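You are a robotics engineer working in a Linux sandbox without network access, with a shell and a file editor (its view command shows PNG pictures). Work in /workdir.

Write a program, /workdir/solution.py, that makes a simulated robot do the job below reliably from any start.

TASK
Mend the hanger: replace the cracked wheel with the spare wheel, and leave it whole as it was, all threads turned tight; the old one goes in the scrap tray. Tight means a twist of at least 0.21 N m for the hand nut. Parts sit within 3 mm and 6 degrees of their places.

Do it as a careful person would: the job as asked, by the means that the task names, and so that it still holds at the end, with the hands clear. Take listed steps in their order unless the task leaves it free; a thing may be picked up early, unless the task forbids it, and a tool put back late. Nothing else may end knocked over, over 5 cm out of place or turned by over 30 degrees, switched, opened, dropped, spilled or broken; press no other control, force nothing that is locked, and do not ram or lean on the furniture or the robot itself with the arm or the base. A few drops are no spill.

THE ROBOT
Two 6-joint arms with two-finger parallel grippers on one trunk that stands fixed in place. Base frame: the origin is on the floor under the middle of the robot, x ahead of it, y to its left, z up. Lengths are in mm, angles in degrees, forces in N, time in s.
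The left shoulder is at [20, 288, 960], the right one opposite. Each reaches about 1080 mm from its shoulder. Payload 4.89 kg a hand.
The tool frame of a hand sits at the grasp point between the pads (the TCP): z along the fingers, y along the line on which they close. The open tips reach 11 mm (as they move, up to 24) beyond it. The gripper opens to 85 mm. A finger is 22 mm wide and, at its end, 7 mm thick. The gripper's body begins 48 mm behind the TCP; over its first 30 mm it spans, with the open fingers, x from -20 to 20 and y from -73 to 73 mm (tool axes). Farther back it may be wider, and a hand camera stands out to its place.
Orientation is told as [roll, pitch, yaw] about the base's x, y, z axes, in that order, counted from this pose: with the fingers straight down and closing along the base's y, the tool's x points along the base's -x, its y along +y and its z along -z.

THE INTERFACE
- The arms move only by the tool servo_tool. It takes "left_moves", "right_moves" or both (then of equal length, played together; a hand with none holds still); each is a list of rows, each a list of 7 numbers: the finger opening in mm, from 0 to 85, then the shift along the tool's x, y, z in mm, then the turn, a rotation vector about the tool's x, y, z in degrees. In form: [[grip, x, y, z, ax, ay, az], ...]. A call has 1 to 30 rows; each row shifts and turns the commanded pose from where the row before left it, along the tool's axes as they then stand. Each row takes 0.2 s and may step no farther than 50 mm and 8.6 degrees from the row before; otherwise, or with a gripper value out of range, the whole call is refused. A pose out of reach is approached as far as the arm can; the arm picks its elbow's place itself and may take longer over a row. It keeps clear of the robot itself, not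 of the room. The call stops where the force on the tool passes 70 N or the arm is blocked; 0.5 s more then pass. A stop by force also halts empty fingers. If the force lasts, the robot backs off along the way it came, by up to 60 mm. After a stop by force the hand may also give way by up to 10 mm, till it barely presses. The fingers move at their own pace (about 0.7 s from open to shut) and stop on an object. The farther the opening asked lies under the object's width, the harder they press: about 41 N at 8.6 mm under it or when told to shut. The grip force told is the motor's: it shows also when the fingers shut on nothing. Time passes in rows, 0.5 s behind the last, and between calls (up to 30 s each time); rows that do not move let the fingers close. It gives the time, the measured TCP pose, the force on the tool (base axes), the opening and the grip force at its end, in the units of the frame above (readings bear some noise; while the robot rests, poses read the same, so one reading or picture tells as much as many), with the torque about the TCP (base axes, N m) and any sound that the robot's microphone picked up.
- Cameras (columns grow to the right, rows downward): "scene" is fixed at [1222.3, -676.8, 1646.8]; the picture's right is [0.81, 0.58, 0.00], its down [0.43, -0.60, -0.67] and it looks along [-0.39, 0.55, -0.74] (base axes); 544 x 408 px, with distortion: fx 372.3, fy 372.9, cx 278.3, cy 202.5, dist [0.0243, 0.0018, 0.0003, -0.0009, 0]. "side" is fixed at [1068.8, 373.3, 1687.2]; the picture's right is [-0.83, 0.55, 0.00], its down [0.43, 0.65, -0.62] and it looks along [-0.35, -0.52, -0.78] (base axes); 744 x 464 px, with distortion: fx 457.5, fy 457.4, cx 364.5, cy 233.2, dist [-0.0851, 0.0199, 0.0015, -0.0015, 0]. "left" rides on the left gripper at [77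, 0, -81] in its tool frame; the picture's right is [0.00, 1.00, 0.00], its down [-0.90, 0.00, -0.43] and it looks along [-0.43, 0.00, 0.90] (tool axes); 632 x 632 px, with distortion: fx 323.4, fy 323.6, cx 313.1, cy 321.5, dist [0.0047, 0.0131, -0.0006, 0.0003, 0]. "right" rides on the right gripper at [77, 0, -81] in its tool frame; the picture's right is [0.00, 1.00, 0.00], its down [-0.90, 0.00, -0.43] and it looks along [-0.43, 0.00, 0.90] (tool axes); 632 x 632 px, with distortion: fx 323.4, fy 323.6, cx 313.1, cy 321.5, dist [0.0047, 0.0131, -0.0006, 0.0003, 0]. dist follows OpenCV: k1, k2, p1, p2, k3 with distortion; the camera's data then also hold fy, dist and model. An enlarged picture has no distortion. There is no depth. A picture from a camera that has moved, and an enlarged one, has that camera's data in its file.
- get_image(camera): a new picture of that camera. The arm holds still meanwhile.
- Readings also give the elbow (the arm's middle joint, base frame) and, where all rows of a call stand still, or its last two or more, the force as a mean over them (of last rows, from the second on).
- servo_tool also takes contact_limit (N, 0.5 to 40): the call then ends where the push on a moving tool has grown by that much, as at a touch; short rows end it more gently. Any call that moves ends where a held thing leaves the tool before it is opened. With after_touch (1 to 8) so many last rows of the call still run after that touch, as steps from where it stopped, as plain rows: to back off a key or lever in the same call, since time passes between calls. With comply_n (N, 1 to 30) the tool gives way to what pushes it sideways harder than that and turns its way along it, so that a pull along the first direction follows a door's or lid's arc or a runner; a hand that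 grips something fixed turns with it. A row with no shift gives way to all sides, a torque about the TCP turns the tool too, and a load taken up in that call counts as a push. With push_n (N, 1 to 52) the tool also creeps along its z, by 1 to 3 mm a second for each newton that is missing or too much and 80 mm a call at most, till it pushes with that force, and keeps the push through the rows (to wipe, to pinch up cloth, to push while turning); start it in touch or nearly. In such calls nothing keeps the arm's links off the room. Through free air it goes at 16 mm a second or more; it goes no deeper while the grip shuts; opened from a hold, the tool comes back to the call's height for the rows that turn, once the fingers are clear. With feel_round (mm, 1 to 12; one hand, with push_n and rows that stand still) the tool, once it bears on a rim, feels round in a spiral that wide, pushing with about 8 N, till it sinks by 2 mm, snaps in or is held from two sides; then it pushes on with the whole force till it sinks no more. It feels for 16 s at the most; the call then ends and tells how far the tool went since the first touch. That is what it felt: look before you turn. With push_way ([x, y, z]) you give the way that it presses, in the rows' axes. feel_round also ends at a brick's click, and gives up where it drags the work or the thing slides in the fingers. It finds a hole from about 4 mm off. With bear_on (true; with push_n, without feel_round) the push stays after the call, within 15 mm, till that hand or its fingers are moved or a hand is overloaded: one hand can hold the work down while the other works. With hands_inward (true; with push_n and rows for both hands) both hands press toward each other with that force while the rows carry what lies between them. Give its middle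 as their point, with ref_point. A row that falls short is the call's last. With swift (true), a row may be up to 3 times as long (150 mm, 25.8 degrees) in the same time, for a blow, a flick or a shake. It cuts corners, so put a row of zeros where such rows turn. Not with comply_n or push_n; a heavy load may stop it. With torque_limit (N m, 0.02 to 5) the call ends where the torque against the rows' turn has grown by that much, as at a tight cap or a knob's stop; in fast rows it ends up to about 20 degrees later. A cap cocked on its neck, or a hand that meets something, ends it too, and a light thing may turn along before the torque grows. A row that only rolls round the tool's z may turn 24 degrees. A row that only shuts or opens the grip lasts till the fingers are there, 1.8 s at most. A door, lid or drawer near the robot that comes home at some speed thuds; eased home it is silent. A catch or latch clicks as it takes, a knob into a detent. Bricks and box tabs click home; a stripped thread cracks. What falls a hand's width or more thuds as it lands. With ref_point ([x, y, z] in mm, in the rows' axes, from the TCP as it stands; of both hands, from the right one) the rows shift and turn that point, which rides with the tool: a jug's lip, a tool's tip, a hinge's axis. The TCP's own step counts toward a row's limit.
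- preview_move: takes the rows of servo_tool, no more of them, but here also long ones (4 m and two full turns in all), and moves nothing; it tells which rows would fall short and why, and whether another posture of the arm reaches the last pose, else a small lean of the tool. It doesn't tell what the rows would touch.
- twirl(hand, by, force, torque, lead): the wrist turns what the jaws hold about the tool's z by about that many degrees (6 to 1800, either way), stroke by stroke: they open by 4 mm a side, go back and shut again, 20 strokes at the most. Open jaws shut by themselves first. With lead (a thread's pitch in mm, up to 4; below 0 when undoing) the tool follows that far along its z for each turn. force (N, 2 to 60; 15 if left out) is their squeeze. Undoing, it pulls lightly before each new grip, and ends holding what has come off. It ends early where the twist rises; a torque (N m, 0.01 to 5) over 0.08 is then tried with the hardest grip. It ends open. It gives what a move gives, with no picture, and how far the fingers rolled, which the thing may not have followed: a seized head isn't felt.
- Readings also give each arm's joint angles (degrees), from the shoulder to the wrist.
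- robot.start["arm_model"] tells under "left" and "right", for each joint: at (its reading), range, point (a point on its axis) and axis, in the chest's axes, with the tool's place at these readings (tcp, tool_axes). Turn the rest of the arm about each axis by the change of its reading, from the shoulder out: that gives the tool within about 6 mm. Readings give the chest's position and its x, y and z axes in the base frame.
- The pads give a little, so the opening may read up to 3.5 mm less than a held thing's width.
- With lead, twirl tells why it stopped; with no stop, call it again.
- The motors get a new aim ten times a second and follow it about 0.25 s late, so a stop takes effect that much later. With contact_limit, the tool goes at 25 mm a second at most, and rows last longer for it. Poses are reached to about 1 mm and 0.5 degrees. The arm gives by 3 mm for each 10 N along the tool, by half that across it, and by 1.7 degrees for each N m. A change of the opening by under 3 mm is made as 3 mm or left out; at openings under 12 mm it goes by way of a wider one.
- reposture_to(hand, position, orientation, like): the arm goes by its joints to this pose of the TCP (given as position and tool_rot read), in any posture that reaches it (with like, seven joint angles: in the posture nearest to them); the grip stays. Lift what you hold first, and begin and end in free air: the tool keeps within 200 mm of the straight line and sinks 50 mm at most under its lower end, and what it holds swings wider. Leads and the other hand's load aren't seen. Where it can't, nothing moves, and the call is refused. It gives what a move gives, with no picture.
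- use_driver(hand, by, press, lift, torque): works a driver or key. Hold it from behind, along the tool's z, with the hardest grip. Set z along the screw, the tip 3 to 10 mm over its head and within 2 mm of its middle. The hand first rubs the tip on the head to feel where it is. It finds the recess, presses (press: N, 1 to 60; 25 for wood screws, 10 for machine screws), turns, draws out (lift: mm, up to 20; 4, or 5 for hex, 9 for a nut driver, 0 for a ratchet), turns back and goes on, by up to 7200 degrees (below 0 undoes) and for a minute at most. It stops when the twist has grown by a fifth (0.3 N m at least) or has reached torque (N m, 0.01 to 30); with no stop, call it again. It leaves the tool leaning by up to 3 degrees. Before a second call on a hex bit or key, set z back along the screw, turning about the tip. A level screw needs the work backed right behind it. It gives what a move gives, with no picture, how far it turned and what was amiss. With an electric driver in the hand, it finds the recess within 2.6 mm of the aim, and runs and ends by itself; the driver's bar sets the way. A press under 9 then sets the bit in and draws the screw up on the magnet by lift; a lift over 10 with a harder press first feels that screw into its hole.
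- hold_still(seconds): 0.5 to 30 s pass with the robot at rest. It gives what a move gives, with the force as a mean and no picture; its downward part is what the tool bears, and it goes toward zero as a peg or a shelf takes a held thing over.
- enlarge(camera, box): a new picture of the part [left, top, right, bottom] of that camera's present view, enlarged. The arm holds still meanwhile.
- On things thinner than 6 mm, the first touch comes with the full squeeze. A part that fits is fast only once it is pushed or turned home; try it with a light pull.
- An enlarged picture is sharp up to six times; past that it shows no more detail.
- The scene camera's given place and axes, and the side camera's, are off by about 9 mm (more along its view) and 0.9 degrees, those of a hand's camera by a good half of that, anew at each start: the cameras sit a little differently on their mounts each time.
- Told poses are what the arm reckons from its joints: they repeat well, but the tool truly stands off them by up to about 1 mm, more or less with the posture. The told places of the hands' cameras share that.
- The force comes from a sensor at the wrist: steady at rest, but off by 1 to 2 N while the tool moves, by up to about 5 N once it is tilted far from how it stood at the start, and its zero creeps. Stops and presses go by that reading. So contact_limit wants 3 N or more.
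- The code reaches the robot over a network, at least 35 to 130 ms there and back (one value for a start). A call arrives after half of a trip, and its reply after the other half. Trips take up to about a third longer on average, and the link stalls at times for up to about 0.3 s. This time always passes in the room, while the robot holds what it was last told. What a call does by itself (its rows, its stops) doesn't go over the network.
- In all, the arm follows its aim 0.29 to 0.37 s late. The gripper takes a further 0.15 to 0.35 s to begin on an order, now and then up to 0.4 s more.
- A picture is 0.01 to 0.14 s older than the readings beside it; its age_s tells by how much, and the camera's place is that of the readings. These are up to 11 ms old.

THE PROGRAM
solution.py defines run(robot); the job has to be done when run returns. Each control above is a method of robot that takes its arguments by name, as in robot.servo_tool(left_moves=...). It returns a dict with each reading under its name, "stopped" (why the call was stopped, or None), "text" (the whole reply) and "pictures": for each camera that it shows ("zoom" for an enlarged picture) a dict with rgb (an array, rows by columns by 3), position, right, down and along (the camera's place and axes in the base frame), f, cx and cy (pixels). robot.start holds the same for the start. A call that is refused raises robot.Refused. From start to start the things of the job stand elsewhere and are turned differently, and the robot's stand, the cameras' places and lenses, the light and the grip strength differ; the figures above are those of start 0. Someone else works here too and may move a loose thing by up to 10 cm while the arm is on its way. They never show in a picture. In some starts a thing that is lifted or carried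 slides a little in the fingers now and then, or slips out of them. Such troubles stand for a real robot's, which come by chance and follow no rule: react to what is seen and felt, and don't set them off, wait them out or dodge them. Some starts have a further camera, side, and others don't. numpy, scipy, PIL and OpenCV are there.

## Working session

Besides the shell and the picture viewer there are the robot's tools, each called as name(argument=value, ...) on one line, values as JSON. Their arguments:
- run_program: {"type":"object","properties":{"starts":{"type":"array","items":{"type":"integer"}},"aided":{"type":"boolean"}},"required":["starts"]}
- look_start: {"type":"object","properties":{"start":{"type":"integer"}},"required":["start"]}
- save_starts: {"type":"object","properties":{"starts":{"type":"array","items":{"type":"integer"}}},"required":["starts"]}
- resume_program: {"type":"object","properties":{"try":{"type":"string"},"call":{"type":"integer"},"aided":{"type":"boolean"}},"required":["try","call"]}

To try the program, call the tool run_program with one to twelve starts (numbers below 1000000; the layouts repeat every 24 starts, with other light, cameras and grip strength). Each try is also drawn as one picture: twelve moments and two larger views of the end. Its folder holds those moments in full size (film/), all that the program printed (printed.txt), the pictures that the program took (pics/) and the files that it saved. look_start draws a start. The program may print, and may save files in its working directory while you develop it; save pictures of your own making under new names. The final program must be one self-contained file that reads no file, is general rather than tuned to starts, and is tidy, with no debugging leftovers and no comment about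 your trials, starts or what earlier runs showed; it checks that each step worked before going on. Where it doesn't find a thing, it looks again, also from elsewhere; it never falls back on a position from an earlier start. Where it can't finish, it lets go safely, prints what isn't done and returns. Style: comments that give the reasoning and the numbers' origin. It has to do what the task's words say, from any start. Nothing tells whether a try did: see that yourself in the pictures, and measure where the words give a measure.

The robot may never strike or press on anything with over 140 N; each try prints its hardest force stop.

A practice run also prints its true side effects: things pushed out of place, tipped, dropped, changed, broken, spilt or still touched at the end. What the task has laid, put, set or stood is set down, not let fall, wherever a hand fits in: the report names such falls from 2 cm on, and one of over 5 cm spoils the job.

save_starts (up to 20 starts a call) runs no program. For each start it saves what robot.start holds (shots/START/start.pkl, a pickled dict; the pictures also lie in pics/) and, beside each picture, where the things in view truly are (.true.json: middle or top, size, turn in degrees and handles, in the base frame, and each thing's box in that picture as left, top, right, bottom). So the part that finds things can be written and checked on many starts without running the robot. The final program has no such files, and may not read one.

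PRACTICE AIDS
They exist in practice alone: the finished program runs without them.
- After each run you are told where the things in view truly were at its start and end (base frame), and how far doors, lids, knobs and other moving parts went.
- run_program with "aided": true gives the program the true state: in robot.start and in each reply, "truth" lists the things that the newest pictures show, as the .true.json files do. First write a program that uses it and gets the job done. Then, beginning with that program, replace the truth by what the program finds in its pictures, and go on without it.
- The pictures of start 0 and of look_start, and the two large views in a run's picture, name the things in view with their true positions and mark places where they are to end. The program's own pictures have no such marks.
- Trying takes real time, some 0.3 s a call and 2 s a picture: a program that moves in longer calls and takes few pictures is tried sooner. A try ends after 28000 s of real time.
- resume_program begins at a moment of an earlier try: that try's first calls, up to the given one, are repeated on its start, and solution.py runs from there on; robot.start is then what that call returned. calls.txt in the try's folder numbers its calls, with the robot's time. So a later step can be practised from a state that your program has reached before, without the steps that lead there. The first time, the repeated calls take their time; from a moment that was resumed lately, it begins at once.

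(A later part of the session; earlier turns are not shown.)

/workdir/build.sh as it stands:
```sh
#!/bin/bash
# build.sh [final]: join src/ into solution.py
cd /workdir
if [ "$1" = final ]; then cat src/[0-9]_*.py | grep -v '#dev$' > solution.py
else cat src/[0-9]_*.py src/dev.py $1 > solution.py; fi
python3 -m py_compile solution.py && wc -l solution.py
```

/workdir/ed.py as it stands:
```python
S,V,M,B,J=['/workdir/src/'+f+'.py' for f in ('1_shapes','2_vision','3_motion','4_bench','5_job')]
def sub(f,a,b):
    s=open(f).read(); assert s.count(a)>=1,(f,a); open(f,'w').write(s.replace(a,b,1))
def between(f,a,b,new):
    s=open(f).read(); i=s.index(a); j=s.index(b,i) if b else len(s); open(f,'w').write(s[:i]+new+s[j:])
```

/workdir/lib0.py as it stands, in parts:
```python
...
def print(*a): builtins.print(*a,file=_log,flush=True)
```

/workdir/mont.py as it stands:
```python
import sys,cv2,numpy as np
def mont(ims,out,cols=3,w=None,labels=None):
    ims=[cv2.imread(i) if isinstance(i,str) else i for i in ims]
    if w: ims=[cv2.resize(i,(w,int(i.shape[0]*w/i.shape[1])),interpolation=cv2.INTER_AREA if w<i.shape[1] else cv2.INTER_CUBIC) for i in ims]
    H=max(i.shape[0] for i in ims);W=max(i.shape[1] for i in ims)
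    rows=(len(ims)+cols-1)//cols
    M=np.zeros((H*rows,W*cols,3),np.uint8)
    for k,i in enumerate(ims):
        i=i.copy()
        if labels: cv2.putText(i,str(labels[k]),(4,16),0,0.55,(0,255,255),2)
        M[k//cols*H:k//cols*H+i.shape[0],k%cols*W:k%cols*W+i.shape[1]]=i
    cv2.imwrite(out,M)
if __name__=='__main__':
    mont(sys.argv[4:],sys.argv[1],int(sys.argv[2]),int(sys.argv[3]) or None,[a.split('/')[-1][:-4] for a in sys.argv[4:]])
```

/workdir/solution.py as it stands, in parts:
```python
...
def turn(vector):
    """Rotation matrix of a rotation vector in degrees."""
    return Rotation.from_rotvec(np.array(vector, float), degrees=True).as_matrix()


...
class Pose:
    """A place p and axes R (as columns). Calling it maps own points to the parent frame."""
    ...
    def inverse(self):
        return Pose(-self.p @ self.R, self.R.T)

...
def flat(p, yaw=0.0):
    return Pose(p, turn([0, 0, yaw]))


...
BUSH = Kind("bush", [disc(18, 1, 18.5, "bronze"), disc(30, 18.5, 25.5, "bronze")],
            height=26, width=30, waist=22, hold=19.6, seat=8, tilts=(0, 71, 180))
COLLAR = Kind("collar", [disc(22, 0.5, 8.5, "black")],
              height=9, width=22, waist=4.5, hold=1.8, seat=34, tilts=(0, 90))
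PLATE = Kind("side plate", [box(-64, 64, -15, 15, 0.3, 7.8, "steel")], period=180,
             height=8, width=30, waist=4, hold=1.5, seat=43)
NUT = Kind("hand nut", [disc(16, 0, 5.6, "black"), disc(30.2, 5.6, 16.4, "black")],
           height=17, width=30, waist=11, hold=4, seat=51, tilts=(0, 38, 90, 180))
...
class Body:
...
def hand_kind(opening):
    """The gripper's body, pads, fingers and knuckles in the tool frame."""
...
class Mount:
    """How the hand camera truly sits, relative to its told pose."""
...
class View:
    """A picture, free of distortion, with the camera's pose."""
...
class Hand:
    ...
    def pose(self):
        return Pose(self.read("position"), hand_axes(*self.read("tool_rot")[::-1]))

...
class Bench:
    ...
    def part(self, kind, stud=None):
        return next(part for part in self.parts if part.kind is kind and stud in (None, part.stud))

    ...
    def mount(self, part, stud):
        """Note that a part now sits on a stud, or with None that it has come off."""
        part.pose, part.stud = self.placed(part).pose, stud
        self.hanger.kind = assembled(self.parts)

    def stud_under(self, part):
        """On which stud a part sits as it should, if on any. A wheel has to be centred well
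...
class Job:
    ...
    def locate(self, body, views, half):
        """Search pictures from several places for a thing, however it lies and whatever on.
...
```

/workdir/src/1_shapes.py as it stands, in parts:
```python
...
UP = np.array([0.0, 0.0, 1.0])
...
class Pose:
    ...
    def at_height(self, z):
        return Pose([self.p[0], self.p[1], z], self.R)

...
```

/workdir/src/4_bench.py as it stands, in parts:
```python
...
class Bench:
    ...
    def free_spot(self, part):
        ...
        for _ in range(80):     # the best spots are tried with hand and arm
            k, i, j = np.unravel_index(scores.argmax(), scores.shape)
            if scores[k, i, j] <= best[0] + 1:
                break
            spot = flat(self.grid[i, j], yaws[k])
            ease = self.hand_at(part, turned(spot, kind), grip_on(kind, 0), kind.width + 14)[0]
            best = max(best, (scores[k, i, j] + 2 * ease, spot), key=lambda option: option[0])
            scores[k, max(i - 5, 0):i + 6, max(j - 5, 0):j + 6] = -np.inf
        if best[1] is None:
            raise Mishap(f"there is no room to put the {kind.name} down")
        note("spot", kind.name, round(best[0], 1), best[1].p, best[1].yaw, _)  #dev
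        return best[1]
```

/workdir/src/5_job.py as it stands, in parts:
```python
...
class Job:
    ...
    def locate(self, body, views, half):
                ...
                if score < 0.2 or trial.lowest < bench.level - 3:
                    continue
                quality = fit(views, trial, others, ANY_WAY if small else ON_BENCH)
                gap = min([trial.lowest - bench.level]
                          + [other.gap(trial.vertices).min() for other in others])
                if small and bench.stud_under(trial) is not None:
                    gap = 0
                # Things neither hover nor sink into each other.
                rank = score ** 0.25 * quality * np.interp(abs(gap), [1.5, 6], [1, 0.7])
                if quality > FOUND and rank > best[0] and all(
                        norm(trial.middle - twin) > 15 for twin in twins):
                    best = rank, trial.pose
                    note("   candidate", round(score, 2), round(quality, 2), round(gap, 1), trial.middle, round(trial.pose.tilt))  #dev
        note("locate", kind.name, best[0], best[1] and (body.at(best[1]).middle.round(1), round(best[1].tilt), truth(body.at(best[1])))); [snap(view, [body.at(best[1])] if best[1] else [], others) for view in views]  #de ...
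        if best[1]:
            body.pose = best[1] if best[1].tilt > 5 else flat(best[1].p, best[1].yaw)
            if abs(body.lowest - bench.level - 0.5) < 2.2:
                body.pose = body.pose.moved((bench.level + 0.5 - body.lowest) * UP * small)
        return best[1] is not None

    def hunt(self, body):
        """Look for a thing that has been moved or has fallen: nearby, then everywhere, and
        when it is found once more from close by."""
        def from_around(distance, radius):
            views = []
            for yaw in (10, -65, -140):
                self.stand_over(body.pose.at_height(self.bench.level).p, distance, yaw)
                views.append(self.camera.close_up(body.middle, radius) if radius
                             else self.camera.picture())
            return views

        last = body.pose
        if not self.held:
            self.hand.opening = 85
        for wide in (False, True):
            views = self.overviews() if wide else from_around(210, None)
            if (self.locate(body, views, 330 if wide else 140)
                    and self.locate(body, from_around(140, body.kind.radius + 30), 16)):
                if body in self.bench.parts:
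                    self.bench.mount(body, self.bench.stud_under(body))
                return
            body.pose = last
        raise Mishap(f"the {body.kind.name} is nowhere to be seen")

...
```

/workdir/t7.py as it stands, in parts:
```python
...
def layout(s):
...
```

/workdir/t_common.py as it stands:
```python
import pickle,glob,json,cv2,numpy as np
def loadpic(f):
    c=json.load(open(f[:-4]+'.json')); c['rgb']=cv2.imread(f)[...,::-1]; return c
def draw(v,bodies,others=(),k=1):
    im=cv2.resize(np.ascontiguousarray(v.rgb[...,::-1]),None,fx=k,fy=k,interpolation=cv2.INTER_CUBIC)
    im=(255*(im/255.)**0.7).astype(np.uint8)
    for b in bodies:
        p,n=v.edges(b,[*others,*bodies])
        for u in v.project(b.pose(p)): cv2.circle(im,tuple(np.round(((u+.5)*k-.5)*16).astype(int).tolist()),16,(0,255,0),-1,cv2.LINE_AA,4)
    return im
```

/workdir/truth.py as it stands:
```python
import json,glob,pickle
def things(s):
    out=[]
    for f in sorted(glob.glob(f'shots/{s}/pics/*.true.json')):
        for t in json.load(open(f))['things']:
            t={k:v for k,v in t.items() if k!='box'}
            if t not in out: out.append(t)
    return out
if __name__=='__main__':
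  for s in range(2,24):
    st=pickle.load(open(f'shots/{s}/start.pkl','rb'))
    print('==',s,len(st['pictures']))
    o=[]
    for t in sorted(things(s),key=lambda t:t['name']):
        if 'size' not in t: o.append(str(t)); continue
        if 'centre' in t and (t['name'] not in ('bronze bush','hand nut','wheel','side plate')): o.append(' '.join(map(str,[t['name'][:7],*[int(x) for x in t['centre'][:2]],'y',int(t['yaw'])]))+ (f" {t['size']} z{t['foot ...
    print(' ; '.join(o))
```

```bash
            raise Mishap(f"the {part.kind.name} doesn't go down to its place")
        hand.set_opening(opening)
        part.pose, self.held = final.pose.moved((hand.pose.p - aim.p) * [1, 1, 0]), None
        hand.move(self.above(hand.pose, final), 10)

    def transfer(self, part, support, offsets):
        if not self.held:
            self.take(part, [(cost, support.pose * offset) for cost, offset in offsets])
        self.put(support, offsets)

    def park(self, part):
        self.transfer(part, self.bench.top, ways_down(self.bench.free_spot(part), part.kind))
        if part.pose.tilt > 5:
            self.hunt(part)

    def deliver(self, part, support, offset):
        """Bring a part to its place. What has toppled, or is still in the hand after a mishap,
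        is first stood on the bench for a fresh grip."""
        for _ in range(4):
            if self.held or self.bench.placed(part).pose.tilt > TOPPLED:
                self.park(self.held or part)
        self.transfer(part, support, turned(Pose(offset), part.kind))

    def scrap(self, wheel):
        tray = self.bench.tray
        if self.held or tray.gap(self.bench.placed(wheel).middle[None]) > -8:
            self.deliver(wheel, tray, [0, 0, TRAY_FLOOR])

    def fit_on(self, part, stud):
        """Put a part on its stud, and see that it sits there."""
        bench = self.bench
        if part.stud != stud:
            self.deliver(part, bench.hanger, [stud, 0, part.seat])
            view = self.camera.close_up(part.middle, 100)
            if self.confirm(bench.hanger, view) and self.confirm(part, view):
                note("   offset", (bench.hanger.pose.inverse() * part.pose).p)  #dev
                bench.mount(part, bench.stud_under(part))
        if part.stud != stud:
            raise Mishap(f"the {part.kind.name} doesn't sit in its place")

    # ------------------------------------------------------------ the nuts

    def regrip(self, nut, yaw):
        """Open, swing round to a yaw and take the nut again."""
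        hand, rows = self.hand, []
        if hand.opening < NUT.width:
            hand.opening = NUT.width + 8
            rows.append(hand.row())
        rows += hand.roll_rows(hand.yaw - yaw, 24)
        rows.append(hand.row([0, 0, hand.pose.p[2] - self.bench.on_nut(nut)[2]]))
        hand.opening = NUT.width - SQUEEZE
        hand.run(rows + [hand.row()])
        if not hand.holds(NUT):
            raise Mishap("the fingers missed the nut")

    def twist(self, nut, angle, rate, **limits):
        """Turn the gripped nut, on with a positive angle, and keep count of it."""
        hand, before = self.hand, self.hand.yaw
        try:
            return hand.run(hand.roll_rows(angle, rate, PITCH), **limits)
        finally:
            nut.undone += hand.yaw - before
            note("   twist", round(nut.undone), hand.read("position"), hand.read("force"), hand.read("torque"), hand.read("width"))  #dev

    def loosen(self, nut):
        """A sixth of a turn takes all the tension out."""
        self.reach_for(nut)
        low, high = self.bench.swing(nut)
        note("swing", low, high)  #dev
        while nut.undone < 50:
            self.regrip(nut, np.clip(self.hand.yaw, low, max(low, high - 60)))
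            self.twist(nut, -min(60, high - low), 8)
        self.leave()

    def unscrew(self, nut):
        """Turn a nut off, till a light pull no longer brings the hanger's weight along."""
        hand, (low, high) = self.hand, self.bench.swing(nut)
        empty = hand.rest()[0][2]
        while nut.undone < FREE + 4 * 360:
            self.regrip(nut, low)
            self.twist(nut, low - high, 24)
            if nut.undone > FREE + 180:
                hand.run([hand.row([0, 0, -2])] * 2)
                pull = empty - hand.rest()[0][2]
                note("pull", pull)  #dev
                if pull < 2:
                    nut.undone = FREE
                    return
                hand.run([hand.row([0, 0, 2])] * 2)
        raise Failure("a nut doesn't come off its stud")

    def run_down(self, nut):
        """Spin a nut on till half a turn is left. Beyond that the loose frame would turn along."""
        self.reach_for(nut)
        low, high = self.bench.swing(nut)
        while nut.undone > 220:
            self.regrip(nut, high)
            if self.twist(nut, min(high - low, nut.undone - 180), 24, torque_limit=0.12):
                break
        self.leave()

    def tighten(self, nut):
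        hand = self.hand
        self.reach_for(nut)
        low, high = self.bench.swing(nut)
        zero, twist = hand.rest()[1][2], 0.0
        while twist < TIGHT:
            if nut.undone < -FREE:
                raise Failure("a nut turns without getting tight")
            if hand.opening > NUT.width or hand.yaw < low + 4:
                self.regrip(nut, high)
            if twist < 0.12:
                self.twist(nut, hand.yaw - low, 7, torque_limit=0.14)
            else:               # the twist grows by about 0.012 N m a degree
                self.twist(nut, 3, 3)
            twist = hand.rest()[1][2] - zero
            note("tight?", round(nut.undone), round(twist, 3))  #dev
        nut.undone = 0.0
        self.leave()
        top = self.bench.placed(nut).pose([0, 0, NUT.height])
        high = self.touch(top) - top[2]
        note("nut top", high)  #dev
        if high > 2.5:
            raise Failure("a nut has jammed over its seat")

    def leave(self):
        """Let go of a nut and rise clear of it."""
        hand = self.hand
        hand.set_opening(NUT.width + 12)
        hand.move(hand.pose.at_height(self.bench.level + CARRY + grip_on(NUT, 0).p[2]), 15)
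        self.bench.hanger.kind = assembled(self.bench.parts)

'''+held+'''    # ------------------------------------------------------------ the whole

    def inspect(self, wheel):
        """A last look at the tray and at the hanger."""
        for body in (self.bench.tray, wheel, self.bench.hanger):
            self.stand_over(body.pose.p, 150, -20)
            self.confirm(body)
            if body is wheel:
                self.scrap(wheel)
        self.travel(OVERVIEWS[1])

    def get_clear(self):
        """Open the hand and raise it over all that stands near the hanger."""
        hand, self.held = self.hand, None
        hand.set_opening(min(hand.read("width") + 6, 85))
        hand.move(hand.pose.at_height(max(hand.pose.p[2], self.bench.level + CARRY + 30)), 10)

    def recover(self):
        """After a mishap: get clear, with the part if it is still held, else look for it."""
        hand, part = self.hand, self.held
        hand.rest()
        self.bench.hanger.kind = assembled(self.bench.parts)
        if part and hand.holds(part.kind):
            if self.carried(hand.pose).lowest < self.bench.level + CARRY - 2:
                self.raise_held()
        elif part:
            part.pose = flat(self.carried(hand.pose).middle).at_height(self.bench.level)
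            self.get_clear()
            self.hunt(part)
        else:
            self.get_clear()

    def attempt(self, step, *arguments):
        reason = None
        for _ in range(7):
            try:
                if reason and self.bench.level:
                    self.recover()
                return step(*arguments)
            except Mishap as mishap:
                reason = str(mishap)
                note("MISHAP", reason); snap(self.camera.picture(), []); note(truth())  #dev
        raise Failure(reason)

    def give_up(self):
        """Set down what is held, on a free spot or else right here, and get clear."""
        with suppress(Mishap):
            if self.held:
                self.park(self.held)
        with suppress(Mishap):
            if self.held:
                self.lower(self.hand.pose.at_height(self.bench.level + 20), 5)
        with suppress(Mishap):
            if self.bench.level:
                self.get_clear()

    def steps(self):
        """What is to be done, in order, as (words, method, arguments...)."""
        bench = self.bench
        yield "find the hanger, the spare wheel and the tray", self.look_round
        cracked, plate = bench.part(CRACKED), bench.part(PLATE)
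        stud = cracked.stud
        bush, collar = bench.part(BUSH, stud), bench.part(COLLAR, stud)
        nuts = [bench.part(NUT, x) for x in STUDS]
        yield "loosen the nuts", self.with_frame_held, self.loosen, nuts[::-1]
        for part in (*nuts, plate, collar, bush):
            yield f"take off the {part.kind.name}", self.park, part
        yield "put the cracked wheel in the tray", self.scrap, cracked
        for part, x in ((bench.spare, stud), (bush, stud), (collar, stud), (plate, 0.0)):
            yield f"fit the {part.kind.name}", self.fit_on, part, x
        for nut, x in zip(nuts[::-1], STUDS[::-1]):
            yield "set a nut on its stud", self.fit_on, nut, x
            yield "run the nut down", self.run_down, nut
        yield "tighten the nuts", self.with_frame_held, self.tighten, nuts
        yield "check the work", self.inspect, cracked


def run(robot):
    job = Job(robot)
    steps = job.steps()
    for words, *step in steps:
        note("=====", words)  #dev
        try:
            job.attempt(*step)
        except Failure as failure:
            job.give_up()
            print(f"Stopped, since {failure}.")
            print("Not done:", "; ".join([words] + [later for later, *_ in steps]))
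            print(DEV["mishaps"])  #dev
            return
    print("The hanger is mended and the cracked wheel is in the tray.")
    print(DEV["r"]["t"], DEV["mishaps"])  #dev
''')
sub(S,'''    @property
    def yaw(self):
        return bearing(self.R[:, 0])
''','''    def near(self, other):
        """Within 6 mm and 6 degrees: close enough for a plan made for the other to hold."""
        return norm(self.p - other.p) < 6 and np.abs(self.R - other.R).max() < 0.1

    @property
    def yaw(self):
        return bearing(self.R[:, 0])
''')
E
cd /workdir && ./build.sh && cat > t7.py <<'E'
# planners on the true layouts, synthetic chart
import os,sys,time
exec(''.join(open('src/'+f).read() for f in sorted(os.listdir('src')) if f[0].isdigit()))
from truth import things
class FV:
    def __init__(s,bare): s.b=bare
    def tones(s,g): return np.where(s.b(g)[...,None],0,np.ones(3))
    def sees(s,g): return np.ones(g.shape[:2],bool)
def layout(s):
    T={t['name']:t for t in things(s) if 'centre' in t}
    b=Bench(); b.level=860.; F=T['side plate']
    P=lambda n:flat([*T[n]['centre'][:2],860],T[n]['yaw'])
    b.hanger.pose=P('side plate')
    if 'scrap tray' in T: b.tray.pose=P('scrap tray')
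    else: t=[t for t in things(s) if t['name']=='scrap tray'][0]; b.tray.pose=flat([*t['top'][:2],860],t['yaw'])
    b.spare.pose=P('spare wheel')
    L=P('door hanger leaflet') if 'door hanger leaflet' in T else flat([820,-640,860],-90)
    b.leaflet=L([[a,-96+u*.454,u*.891] for a in range(-210,211,20) for u in range(0,301,10)])
    def bare(g):
        l=L.inverse()(g); return (g[...,0]<L.p[0]+140)&~((abs(l[...,0])<210)&(abs(l[...,1])<96))
    b.chart([FV(bare)]); return b
if __name__=='__main__':
  ims=[]
  for s in map(int,sys.argv[1:]) if sys.argv[1:] else range(24):
    b=layout(s); t0=time.time()
    nuts=[b.part(NUT,x) for x in STUDS]
    j=Job.__new__(Job); j.bench=b; out=[]
    note=lambda *a:out.append('s%.0f'%a[2] if a[0]=='spot' else '%.0f:%d/%d'%(a[2],*np.round(a[3][:2])))
    ps=(*nuts,b.part(PLATE),b.part(COLLAR,-45),b.part(BUSH,-45))
    try:
        for p in ps:
            sp=b.free_spot(p)
            if p.kind is not NUT: j.plan_grip(p,ways_down(sp,p.kind))
            else: del out[-2]
            b.mount(p,None); p.pose=sp
        ims.append(np.uint8(b.bare*120+b.cover(b.bodies())*120)[70:190,::-1][::-1,:230])
        out.append('|'); p=b.part(CRACKED); j.plan_grip(p,turned(b.tray.pose*Pose([0,0,4]),p.kind)); b.mount(p,None); p.pose=None
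        for p,x in ((b.spare,-45),(ps[4],-45),(ps[3],-45),(ps[2],0),(ps[1],45),(ps[0],-45)):
            p.undone=FREE*(p.kind is NUT)
            j.plan_grip(p,turned(b.hanger.pose*Pose([x,0,p.seat]),p.kind)); b.mount(p,x)
    except Mishap as m: out.append(str(m))
    print(s,*out,'%.0fs'%(time.time()-t0),flush=True)
  if len(ims)==24: cv2.imwrite('/tmp/m.png',np.vstack([np.hstack(ims[i:i+4]) for i in range(0,24,4)]))
E
python3 t7.py
```

```text
1707 solution.py
0 s25 s10 s9 -1:-91/0 s12 -1:-51/0 s11 -0:-51/0 | -10:-81/24 -4:19/0 -0:-50/0 -2:-90/0 -1:-90/0 -0:-80/0 -1:-100/0 4s
1 s25 s20 s23 -1:-99/0 s17 -0:-49/0 s13 -2:-49/-8 | -14:-119/32 -5:8/-8 -2:-50/-8 -2:-10/0 -1:-75/0 -0:-50/0 -0:-50/0 3s
2 s26 s25 s25 -1:-92/0 s23 -1:-52/0 s24 -0:-52/0 | -5:-42/0 -3:-47/0 -0:-50/0 -2:10/0 -1:-45/0 -0:-50/0 -0:-50/0 2s
3 s26 s26 s23 -1:-95/0 s25 -0:-55/0 s24 -0:-55/0 | -11:-55/24 -3:-54/0 -0:-50/0 -1:-50/0 -1:-75/0 -0:-50/0 -0:-50/0 2s
4 s25 s22 s17 -2:-81/0 s20 -0:-51/0 s17 -0:-51/0 | -9:-51/24 -3:-49/0 -0:-70/0 -1:-60/0 -4:-135/0 -0:-50/0 -0:-20/0 3s
5 s26 s26 s24 -1:-77/0 s22 -0:-47/0 s21 -0:-47/0 | -4:-47/0 -3:-17/0 -0:-50/0 -1:-60/0 -1:-30/0 -0:-50/0 -1:-100/0 6s
6 s26 s25 s25 -1:-89/0 s19 -2:-49/0 s14 -1:-49/0 | -4:-49/0 -4:-3/-8 -1:-100/0 -3:-50/0 -1:-45/0 -0:-50/0 -0:-50/0 3s
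7 s25 s25 s22 -1:-84/0 s25 -0:-54/0 s22 -1:-54/0 | -7:-54/8 -3:-50/0 -1:-60/0 -1:-50/0 -1:-90/0 -0:-70/0 -1:-20/0 2s
8 s21 s19 s21 -1:-72/0 s26 -0:-52/0 s20 -0:-52/0 | -6:-52/8 -3:-34/0 -0:-50/0 -1:-50/0 -1:-90/0 -0:-50/0 -0:-60/0 4s
9 s26 s26 s24 -1:-80/0 s25 -0:-50/0 s25 -0:-50/0 | -6:-50/-8 -4:-39/-8 -0:-50/0 -2:-20/0 -1:-60/0 -0:-30/0 -1:-10/0 2s
10 s26 s26 s23 -2:-108/0 s24 -0:-48/0 s24 -0:-48/0 | -7:-58/16 -5:4/-16 -0:-70/0 -2:-80/0 -2:-15/0 -0:-40/0 -0:-50/0 2s
11 s26 s16 s18 -2:-82/0 s16 -2:-42/-8 s12 -2:-32/-8 | -10:-52/-24 -4:-43/-8 -2:-50/-8 -3:-50/-8 -2:-120/0 -0:-50/0 -2:-50/-8 2s
12 s26 s23 s21 -2:-74/0 s22 -0:-54/0 s21 -0:-54/0 | -6:-64/16 -3:-25/0 -0:-50/0 -1:-50/0 -2:-60/0 -1:-60/0 -0:-40/0 2s
13 s26 s23 s25 -5:-85/-16 s24 -2:-55/-8 s22 -3:-85/-8 | -9:-175/16 -4:-51/-16 -3:-50/-8 -3:-50/-8 -5:-45/-16 -0:-50/0 -0:-50/0 3s
14 s25 s24 s21 -2:-111/0 s26 -0:-51/0 s25 -1:-51/0 | -8:-51/-16 -3:-53/0 -1:-10/0 -1:-60/0 -2:-90/0 -0:-80/0 -0:-50/0 3s
15 s24 s26 s25 -1:-86/0 s26 -0:-46/0 s25 -0:-46/0 | -7:-46/8 -3:-54/0 -0:-50/0 -1:-50/0 -1:-90/0 -0:-50/0 -1:-80/0 2s
16 s25 s23 s24 -1:-83/0 s23 -2:-43/-8 s19 -2:-43/-8 | -14:-103/32 -4:-56/-8 -2:-50/-8 -4:-20/-8 -1:-75/0 -0:-70/0 -2:-30/-8 3s
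17 s25 s25 s24 -1:-64/0 s24 -0:-54/0 s23 -0:-54/0 | -8:-54/16 -3:-54/0 -0:-60/0 -2:-20/0 -1:-15/0 -0:-50/0 -0:-30/0 2s
18 s25 s22 s14 -2:-93/0 s23 -1:-53/0 s21 -0:-53/0 | -5:-53/0 -3:-76/0 -0:-50/0 -2:30/0 -2:-135/0 -2:-70/0 -0:-30/0 6s
19 s26 s26 s25 -1:-101/0 s25 -0:-51/0 s24 -0:-51/0 | -7:-61/16 -3:-50/0 -0:-50/0 -1:-50/0 -1:-60/0 -0:-40/0 -0:-50/0 2s
20 s26 s26 s25 -1:-97/0 s26 -0:-47/0 s25 -0:-47/0 | -7:-47/16 -3:-47/0 -0:-50/0 -1:-50/0 -1:-45/0 -0:-50/0 -1:-20/0 2s
21 s27 s26 s22 -2:-125/0 s25 -0:-45/0 s22 -1:-45/0 | -4:-45/0 -3:-54/0 -1:-10/0 -1:-50/0 -2:-90/0 -0:-50/0 -0:-50/0 2s
22 s26 s23 s24 -1:-93/0 s21 -0:-53/0 s21 -2:-53/-8 | -8:-123/8 -4:-50/-8 -2:-50/-8 -1:-30/0 -1:-45/0 -0:-50/0 -0:-50/0 2s
23 s25 s14 s19 -2:-71/0 s17 -0:-51/0 s7 -2:-51/0 | -4:-51/0 -6:33/-16 -2:-120/0 -1:-60/0 -2:-120/0 -0:-50/0 -0:-50/0 3s
```

```bash
cd /workdir && (python3 -m pyflakes solution.py 2>&1 | head); cat > t13.py <<'E'
from t7 import *
import t7
from t_common import *
from mont import mont
t7.note=lambda *a:print(*[np.round(x,2) if isinstance(x,(np.ndarray,float)) else x for x in a]); t7.truth=lambda *a:''
ims=[]; t7.snap=lambda v,b,o=():ims.append(draw(v,b,o))
b=layout(1); b.level=860.6; b.hanger.pose=flat([792.5,-75.8,860.6],-98.1)
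m=Mount(); m.error=Pose([.8,1.5,-3.3],turn([.3,.6,0]))
def mk(f):
    c=loadpic(f); cam=Pose(c['position'],np.column_stack([c[k] for k in('right','down','along')]))
    rel=Pose([77,0,-81],np.column_stack([[0,1,0],[-.9,0,-.43],[-.43,0,.9]]))
    return View(c,m,Body(hand_kind(36),cam*rel.inverse()))
for p,q in ((b.part(NUT,-45),flat([708,-130,860.6])),(b.part(NUT,45),flat([858,-138,860.6])),(b.part(PLATE),flat([726.5,50,860.6],90))): b.mount(p,None); p.pose=q
c=b.part(COLLAR,-45); b.mount(c,None); c.pose=flat([703,138,860.6])
fs=sorted(glob.glob('runs/014_start1/pics/*right.png')); print([f[-13:-10] for f in fs])
j=Job.__new__(Job); j.bench=b; j.held=None
t0=time.time(); print(j.locate(c,[mk(f) for f in fs[8:10]],140),c.pose.p,time.time()-t0)
c.pose=flat([703,138,860.6]);t0=time.time(); print(j.locate(c,[mk(f) for f in fs[10:13]],330),c.pose.p,time.time()-t0)
n=b.parts[-2]; n.pose=flat([730,-60,860.6]);t0=time.time(); print(j.locate(n,[mk(f) for f in fs[10:13]],140),n.pose.p,time.time()-t0)
u=b.part(BUSH,-45); b.mount(u,None);u.pose=flat([730,-60,860.6]);t0=time.time(); print(j.locate(u,[mk(f) for f in fs[10:13]],140),u.pose.p,b.stud_under(u),time.time()-t0)
mont(ims[:3],'/tmp/m.png',3,500)
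E
python3 t13.py
```

```text
python3.13: No module named pyflakes
['000', '001', '006', '008', '011', '015', '203', '245', '252', '254', '258', '260', '263', '264', '272', '275', '278', '280', '283', '284', '292', '295', '298', '300', '303', '304', '312', '315', '318', '320', '323', '324']
   candidate 1.0 0.9 -0.4 [725.05  92.03 872.19] 1
   candidate 1.0 0.91 -0.4 [725.06  92.   872.14] 1
locate collar 0.91 (array([725.1,  92. , 872.1]), 1, '')
True [725.07963157  91.93123833 867.64121056] 2.8732826709747314
   candidate 1.0 0.67 0.9 [723.95  89.91 874.85] 8
   candidate 1.0 1.0 -5.4 [ 854.92 -140.41  868.51] 10
   candidate 1.0 0.92 -0.7 [724.89  91.52 872.16] 2
locate collar 0.92 (array([724.9,  91.5, 872.2]), 2, '')
True [725.02393119  91.62533362 867.66533141] 6.6459057331085205
   candidate 1.0 1.0 -0.7 [ 708.35 -130.26  868.54] 1
locate hand nut 1.0 (array([ 708.4, -130.3,  868.5]), 1, '')
True [ 708.49372811 -130.32575395  861.1       ] 6.985749244689941
   candidate 0.88 0.95 0 [799.74 -31.37 880.7 ] 6
   candidate 0.88 0.98 0 [798.66 -31.47 881.18] 3
   candidate 0.84 1.0 0 [798.48 -31.27 881.4 ] 3
locate bush 0.96 (array([798.5, -31.3, 881.4]), 3, '')
True [797.86008948 -30.85899532 868.42359097] -45.0 8.132919788360596
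```

```bash
cd /workdir && python3 - <<'E'
from ed import *
sub(J,'''np.interp(abs(gap), [1.5, 6], [1, 0.7])''','''np.interp(gap, [-5, -1.5, 1.5, 6], [0, 1, 1, 0.7])''')
between(J,'''        if best[1]:
            body.pose = best[1] if''','''    def hunt''','''        if best[1] is None:
            return False
        body.pose = best[1]
        if body.pose.tilt < 5:      # no more than the doubt in the fit
            body.pose = flat(body.middle - kind.height / 2 * UP, body.pose.yaw)
            if body.pose.p[2] < bench.level + 2.5:
                body.pose = body.pose.at_height(bench.level)
        return True

''')
E
python3 t13.py | grep -v candidate; ./build.sh
```

```text
['000', '001', '006', '008', '011', '015', '203', '245', '252', '254', '258', '260', '263', '264', '272', '275', '278', '280', '283', '284', '292', '295', '298', '300', '303', '304', '312', '315', '318', '320', '323', '324']
locate collar 0.91 (array([725.1,  92. , 872.1]), 1, '')
True [725.05599331  92.00433277 867.64055478] 3.0714938640594482
locate collar 0.92 (array([724.9,  91.5, 872.2]), 2, '')
True [724.89138102  91.51746441 867.66208521] 8.158863544464111
locate hand nut 1.0 (array([ 708.4, -130.3,  868.5]), 1, '')
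True [ 708.3517744  -130.26096742  860.6       ] 6.55027437210083
locate bush 0.96 (array([798.5, -31.3, 881.4]), 3, '')
True [798.4780222  -31.26904643 868.40242055] -45.0 6.955830335617065
1710 solution.py
```

run_program(starts=[48,49,50,51,52,53,59,61,64,66,70,71], aided=true)

```text
start 48: the program ran to its end; ended at 3207 s after 2789 calls; force stops 0; side effects: none; picture: runs/015_start48/film.png
truly, at the start (base frame, mm): hanger frame middle [796.0, -103.0, 892.0], turned -91.0 degrees; spare wheel middle [799.0, 37.0, 869.0], turned 69.0 degrees; wheel middle [829.0, -148.0, 877.0], turned -91.0 degrees; bronze bush middle [829.0, -148.0, 881.0], turned -91.0 degrees; black collar middle [829.0, -148.0, 899.0], turned -91.0 degrees; side plate middle [830.0, -103.0, 907.0], turned -91.0 degrees; hand nut middle [831.0, -58.0, 920.0], turned -91.0 degrees; hand nut middle [829.0, -148.0, 920.0], turned -91.0 degrees; cracked wheel middle [831.0, -58.0, 877.0], turned -91.0 degrees; scrap tray top [796.0, 186.0, 864.0], turned -87.0 degrees; scrap tray middle [796.0, 186.0, 874.0], turned -87.0 degrees; door hanger leaflet middle [807.0, -447.0, 993.0], turned -91.0 degrees
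truly, at the end (base frame, mm): hanger frame middle [788.0, -140.0, 892.0], turned -151.0 degrees; spare wheel middle [844.0, -148.0, 877.0], turned -13.0 degrees; bronze bush middle [843.0, -148.0, 881.0], turned -152.0 degrees; black collar middle [843.0, -148.0, 899.0], turned -151.0 degrees; wheel middle [765.0, -191.0, 877.0], turned -152.0 degrees; bronze bush middle [765.0, -191.0, 881.0], turned -153.0 degrees; black collar middle [765.0, -191.0, 899.0], turned -151.0 degrees; side plate middle [804.0, -170.0, 907.0], turned -151.0 degrees; hand nut middle [844.0, -147.0, 920.0], turned 85.0 degrees; hand nut middle [765.0, -191.0, 920.0], turned -143.0 degrees; cracked wheel middle [794.0, 186.0, 873.0], turned -147.0 degrees; scrap tray top [796.0, 186.0, 864.0], turned -87.0 degrees; left started screw middle [995.0, -170.0, 917.0], slid to 0.0 (shut 0.0, open 22.0); middle started screw middle [995.0, -240.0, 917.0], slid to 0.0 (shut 0.0, open 22.0); kitchen scale tare button middle [979.0, -5.0, 879.0], slid to -0.0 (shut 0.0, open 2.0); right started screw middle [995.0, -310.0, 917.0], slid to 0.0 (shut 0.0, open 22.0)
truly, parts that move: left started screw slides from 0 (shut) to 22 (open) mm: 0 at the start, 0 to 0 on the way, 0 at the end; middle started screw slides from 0 (shut) to 22 (open) mm: 0 at the start, 0 to 0 on the way, 0 at the end; kitchen scale tare button slides from 0 (shut) to 2 (open) mm: -0 at the start, -0 to -0 on the way, -0 at the end; right started screw slides from 0 (shut) to 22 (open) mm: 0 at the start, 0 to 0 on the way, 0 at the end; left workbench drawer slides from 0 (shut) to 515 (open) mm: 0 at the start, 0 to 0 on the way, 0 at the end
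Stopped, since stopped in row 3 (right hand): the held thing left the tool; the commanded pose is now the measured one.
Not done: tighten the nuts; check the work
[(1027.7, 'stopped in row 3 (right hand): the held thing left the tool; the comma'), (1391.8, 'stopped in row 3 (right hand): the held thing left the tool; the comma'), (1614.1, 'the fingers missed the nut'), (1803.1, 'stopped in row 3 (right hand): the held thing left the tool; the comma'), (2187.5, 'stopped in row 4 (right hand): the held thing left the tool; the comma'), (2690.1, 'stopped in row 5 (right hand): the held thing left the tool; the comma'), (3203.2, 'stopped in row 3 (right hand): the held thing left the tool; the comma')]

start 49: the program ran to its end; ended at 755 s after 424 calls; force stops 0; side effects: none; picture: runs/015_start49/film.png
truly, at the start (base frame, mm): hanger frame middle [759.0, -71.0, 892.0], turned -99.0 degrees; spare wheel middle [812.0, 77.0, 869.0], turned 158.0 degrees; bronze bush middle [799.0, -32.0, 881.0], turned -99.0 degrees; wheel middle [785.0, -120.0, 877.0], turned -99.0 degrees; bronze bush middle [785.0, -120.0, 881.0], turned -99.0 degrees; black collar middle [785.0, -120.0, 899.0], turned -99.0 degrees; side plate middle [792.0, -76.0, 907.0], turned -99.0 degrees; hand nut middle [799.0, -32.0, 920.0], turned -99.0 degrees; hand nut middle [785.0, -120.0, 920.0], turned -99.0 degrees; cracked wheel middle [799.0, -32.0, 877.0], turned -99.0 degrees; scrap tray top [788.0, 268.0, 864.0], turned -82.0 degrees; door hanger leaflet middle [759.0, -404.0, 993.0], turned -91.0 degrees; driver chuck middle [987.0, -388.0, 1050.0], turned to 0.0 degrees (shut 0.0, open 360.0); scrap tray middle [788.0, 268.0, 874.0], turned -82.0 degrees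; thick screw middle [915.0, -390.0, 863.0], turned -70.0 degrees; thick screw middle [921.0, -425.0, 863.0], turned -20.0 degrees
truly, at the end (base frame, mm): hanger frame middle [759.0, -72.0, 892.0], turned -98.0 degrees; spare wheel middle [798.0, -32.0, 877.0], turned 129.0 degrees; bronze bush middle [798.0, -32.0, 881.0], turned -98.0 degrees; wheel middle [786.0, -121.0, 877.0], turned -98.0 degrees; bronze bush middle [786.0, -121.0, 881.0], turned -98.0 degrees; black collar middle [786.0, -121.0, 899.0], turned -98.0 degrees; side plate middle [793.0, -76.0, 907.0], turned -97.0 degrees; hand nut middle [693.0, -127.0, 868.0], turned 157.0 degrees; hand nut middle [688.0, 93.0, 868.0], turned 152.0 degrees; cracked wheel middle [788.0, 268.0, 873.0], turned -22.0 degrees; scrap tray top [788.0, 268.0, 864.0], turned -82.0 degrees; scrap tray middle [788.0, 268.0, 874.0], turned -82.0 degrees; kitchen scale tare button middle [929.0, 45.0, 879.0], slid to -0.0 (shut 0.0, open 2.0); screw box middle [957.0, 279.0, 903.0], turned -86.0 degrees; kitchen scale middle [1015.0, 100.0, 869.0], turned -90.0 degrees; left started screw middle [945.0, -120.0, 917.0], slid to 0.0 (shut 0.0, open 22.0)
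truly, parts that move: driver chuck turns from 0 (shut) to 360 (open) degrees: 0 at the start, 0 to 0 on the way, 0 at the end; left started screw slides from 0 (shut) to 22 (open) mm: 0 at the start, 0 to 0 on the way, 0 at the end; middle started screw slides from 0 (shut) to 22 (open) mm: 0 at the start, 0 to 0 on the way, 0 at the end; kitchen scale tare button slides from 0 (shut) to 2 (open) mm: -0 at the start, -0 to -0 on the way, -0 at the end; right started screw slides from 0 (shut) to 22 (open) mm: 0 at the start, 0 to 0 on the way, 0 at the end; left workbench drawer slides from 0 (shut) to 515 (open) mm: 0 at the start, 0 to 0 on the way, 0 at the end
Stopped, since a call was refused (row 10 steps farther than a row can; nothing moved).
Not done: set a nut on its stud; run the nut down; set a nut on its stud; run the nut down; tighten the nuts; check the work
[(669.5, 'the fingers missed the hand nut'), (683.7, 'a call was refused (row 10 steps farther than a row can; nothing moved'), (698.0, 'a call was refused (row 10 steps farther than a row can; nothing moved'), (712.3, 'a call was refused (row 10 steps farther than a row can; nothing moved'), (726.0, 'a call was refused (row 10 steps farther than a row can; nothing moved'), (739.2, 'a call was refused (row 10 steps farther than a row can; nothing moved'), (752.3, 'a call was refused (row 10 steps farther than a row can; nothing moved')]

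start 50: the program ran to its end; ended at 2007 s after 1396 calls; force stops 0; side effects: none; picture: runs/015_start50/film.png
truly, at the start (base frame, mm): hanger frame middle [698.0, -146.0, 892.0], turned -92.0 degrees; spare wheel middle [580.0, -109.0, 869.0], turned 13.0 degrees; bronze bush middle [733.0, -102.0, 881.0], turned -92.0 degrees; black collar middle [733.0, -102.0, 899.0], turned -92.0 degrees; wheel middle [729.0, -192.0, 877.0], turned -92.0 degrees; bronze bush middle [729.0, -192.0, 881.0], turned -92.0 degrees; black collar middle [729.0, -192.0, 899.0], turned -92.0 degrees; side plate middle [731.0, -147.0, 907.0], turned -92.0 degrees; hand nut middle [733.0, -102.0, 920.0], turned -92.0 degrees; hand nut middle [729.0, -192.0, 920.0], turned -92.0 degrees; cracked wheel middle [733.0, -102.0, 877.0], turned -92.0 degrees; scrap tray top [662.0, 56.0, 864.0], turned -58.0 degrees; scrap tray middle [662.0, 56.0, 874.0], turned -58.0 degrees; door hanger leaflet middle [665.0, -623.0, 993.0], turned -88.0 degrees; screw box middle [857.0, 79.0, 903.0], turned -86.0 degrees; left started screw middle [845.0, -320.0, 917.0], slid to 0.0 (shut 0.0, open 22.0)
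truly, at the end (base frame, mm): hanger frame middle [701.0, -181.0, 892.0], turned -139.0 degrees; spare wheel middle [757.0, -176.0, 877.0], turned -34.0 degrees; bronze bush middle [756.0, -176.0, 881.0], turned -139.0 degrees; black collar middle [756.0, -176.0, 899.0], turned -128.0 degrees; wheel middle [689.0, -236.0, 877.0], turned -139.0 degrees; bronze bush middle [689.0, -236.0, 881.0], turned -139.0 degrees; black collar middle [689.0, -236.0, 899.0], turned -138.0 degrees; side plate middle [723.0, -206.0, 907.0], turned -138.0 degrees; hand nut middle [757.0, -176.0, 920.0], turned -45.0 degrees; hand nut middle [689.0, -236.0, 920.0], turned -175.0 degrees; cracked wheel middle [660.0, 56.0, 873.0], turned -58.0 degrees; scrap tray top [662.0, 56.0, 864.0], turned -58.0 degrees; kitchen scale tare button middle [829.0, -155.0, 879.0], slid to -0.0 (shut 0.0, open 2.0); kitchen scale middle [915.0, -100.0, 869.0], turned -90.0 degrees; left started screw middle [845.0, -320.0, 917.0], slid to 0.0 (shut 0.0, open 22.0); scrap tray middle [662.0, 56.0, 874.0], turned -58.0 degrees
truly, parts that move: left started screw slides from 0 (shut) to 22 (open) mm: 0 at the start, 0 to 0 on the way, 0 at the end; middle started screw slides from 0 (shut) to 22 (open) mm: 0 at the start, 0 to 0 on the way, 0 at the end; right started screw slides from 0 (shut) to 22 (open) mm: 0 at the start, 0 to 0 on the way, 0 at the end; kitchen scale tare button slides from 0 (shut) to 2 (open) mm: -0 at the start, -0 to -0 on the way, -0 at the end; left workbench drawer slides from 0 (shut) to 515 (open) mm: 0 at the start, 0 to 0 on the way, 0 at the end
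Stopped, since stopped in row 4 (right hand): the held thing left the tool; the commanded pose is now the measured one.
Not done: tighten the nuts; check the work
[(377.7, "the collar doesn't go down to its place"), (1021.7, 'the fingers missed the nut'), (1059.6, 'the hanger has been moved'), (1240.9, 'stopped in row 5 (right hand): the held thing left the tool; the comma'), (1392.6, 'stopped in row 4 (right hand): the held thing left the tool; the comma'), (1587.7, 'the fingers missed the nut'), (1841.4, 'stopped in row 5 (right hand): the held thing left the tool; the comma'), (2004.2, 'stopped in row 4 (right hand): the held thing left the tool; the comma')]

start 51: the program ran to its end; ended at 481 s after 237 calls; force stops 0; side effects: none; picture: runs/015_start51/film.png
truly, at the start (base frame, mm): hanger frame middle [782.0, -71.0, 892.0], turned -95.0 degrees; spare wheel middle [866.0, -268.0, 869.0], turned -54.0 degrees; bronze bush middle [819.0, -29.0, 881.0], turned -95.0 degrees; wheel middle [812.0, -119.0, 877.0], turned -95.0 degrees; bronze bush middle [812.0, -119.0, 881.0], turned -95.0 degrees; black collar middle [812.0, -119.0, 899.0], turned -95.0 degrees; side plate middle [815.0, -74.0, 907.0], turned -95.0 degrees; hand nut middle [819.0, -29.0, 920.0], turned -95.0 degrees; hand nut middle [812.0, -119.0, 920.0], turned -95.0 degrees; cracked wheel middle [819.0, -29.0, 877.0], turned -95.0 degrees; scrap tray top [883.0, 116.0, 864.0], turned -90.0 degrees; scrap tray middle [883.0, 116.0, 874.0], turned -90.0 degrees
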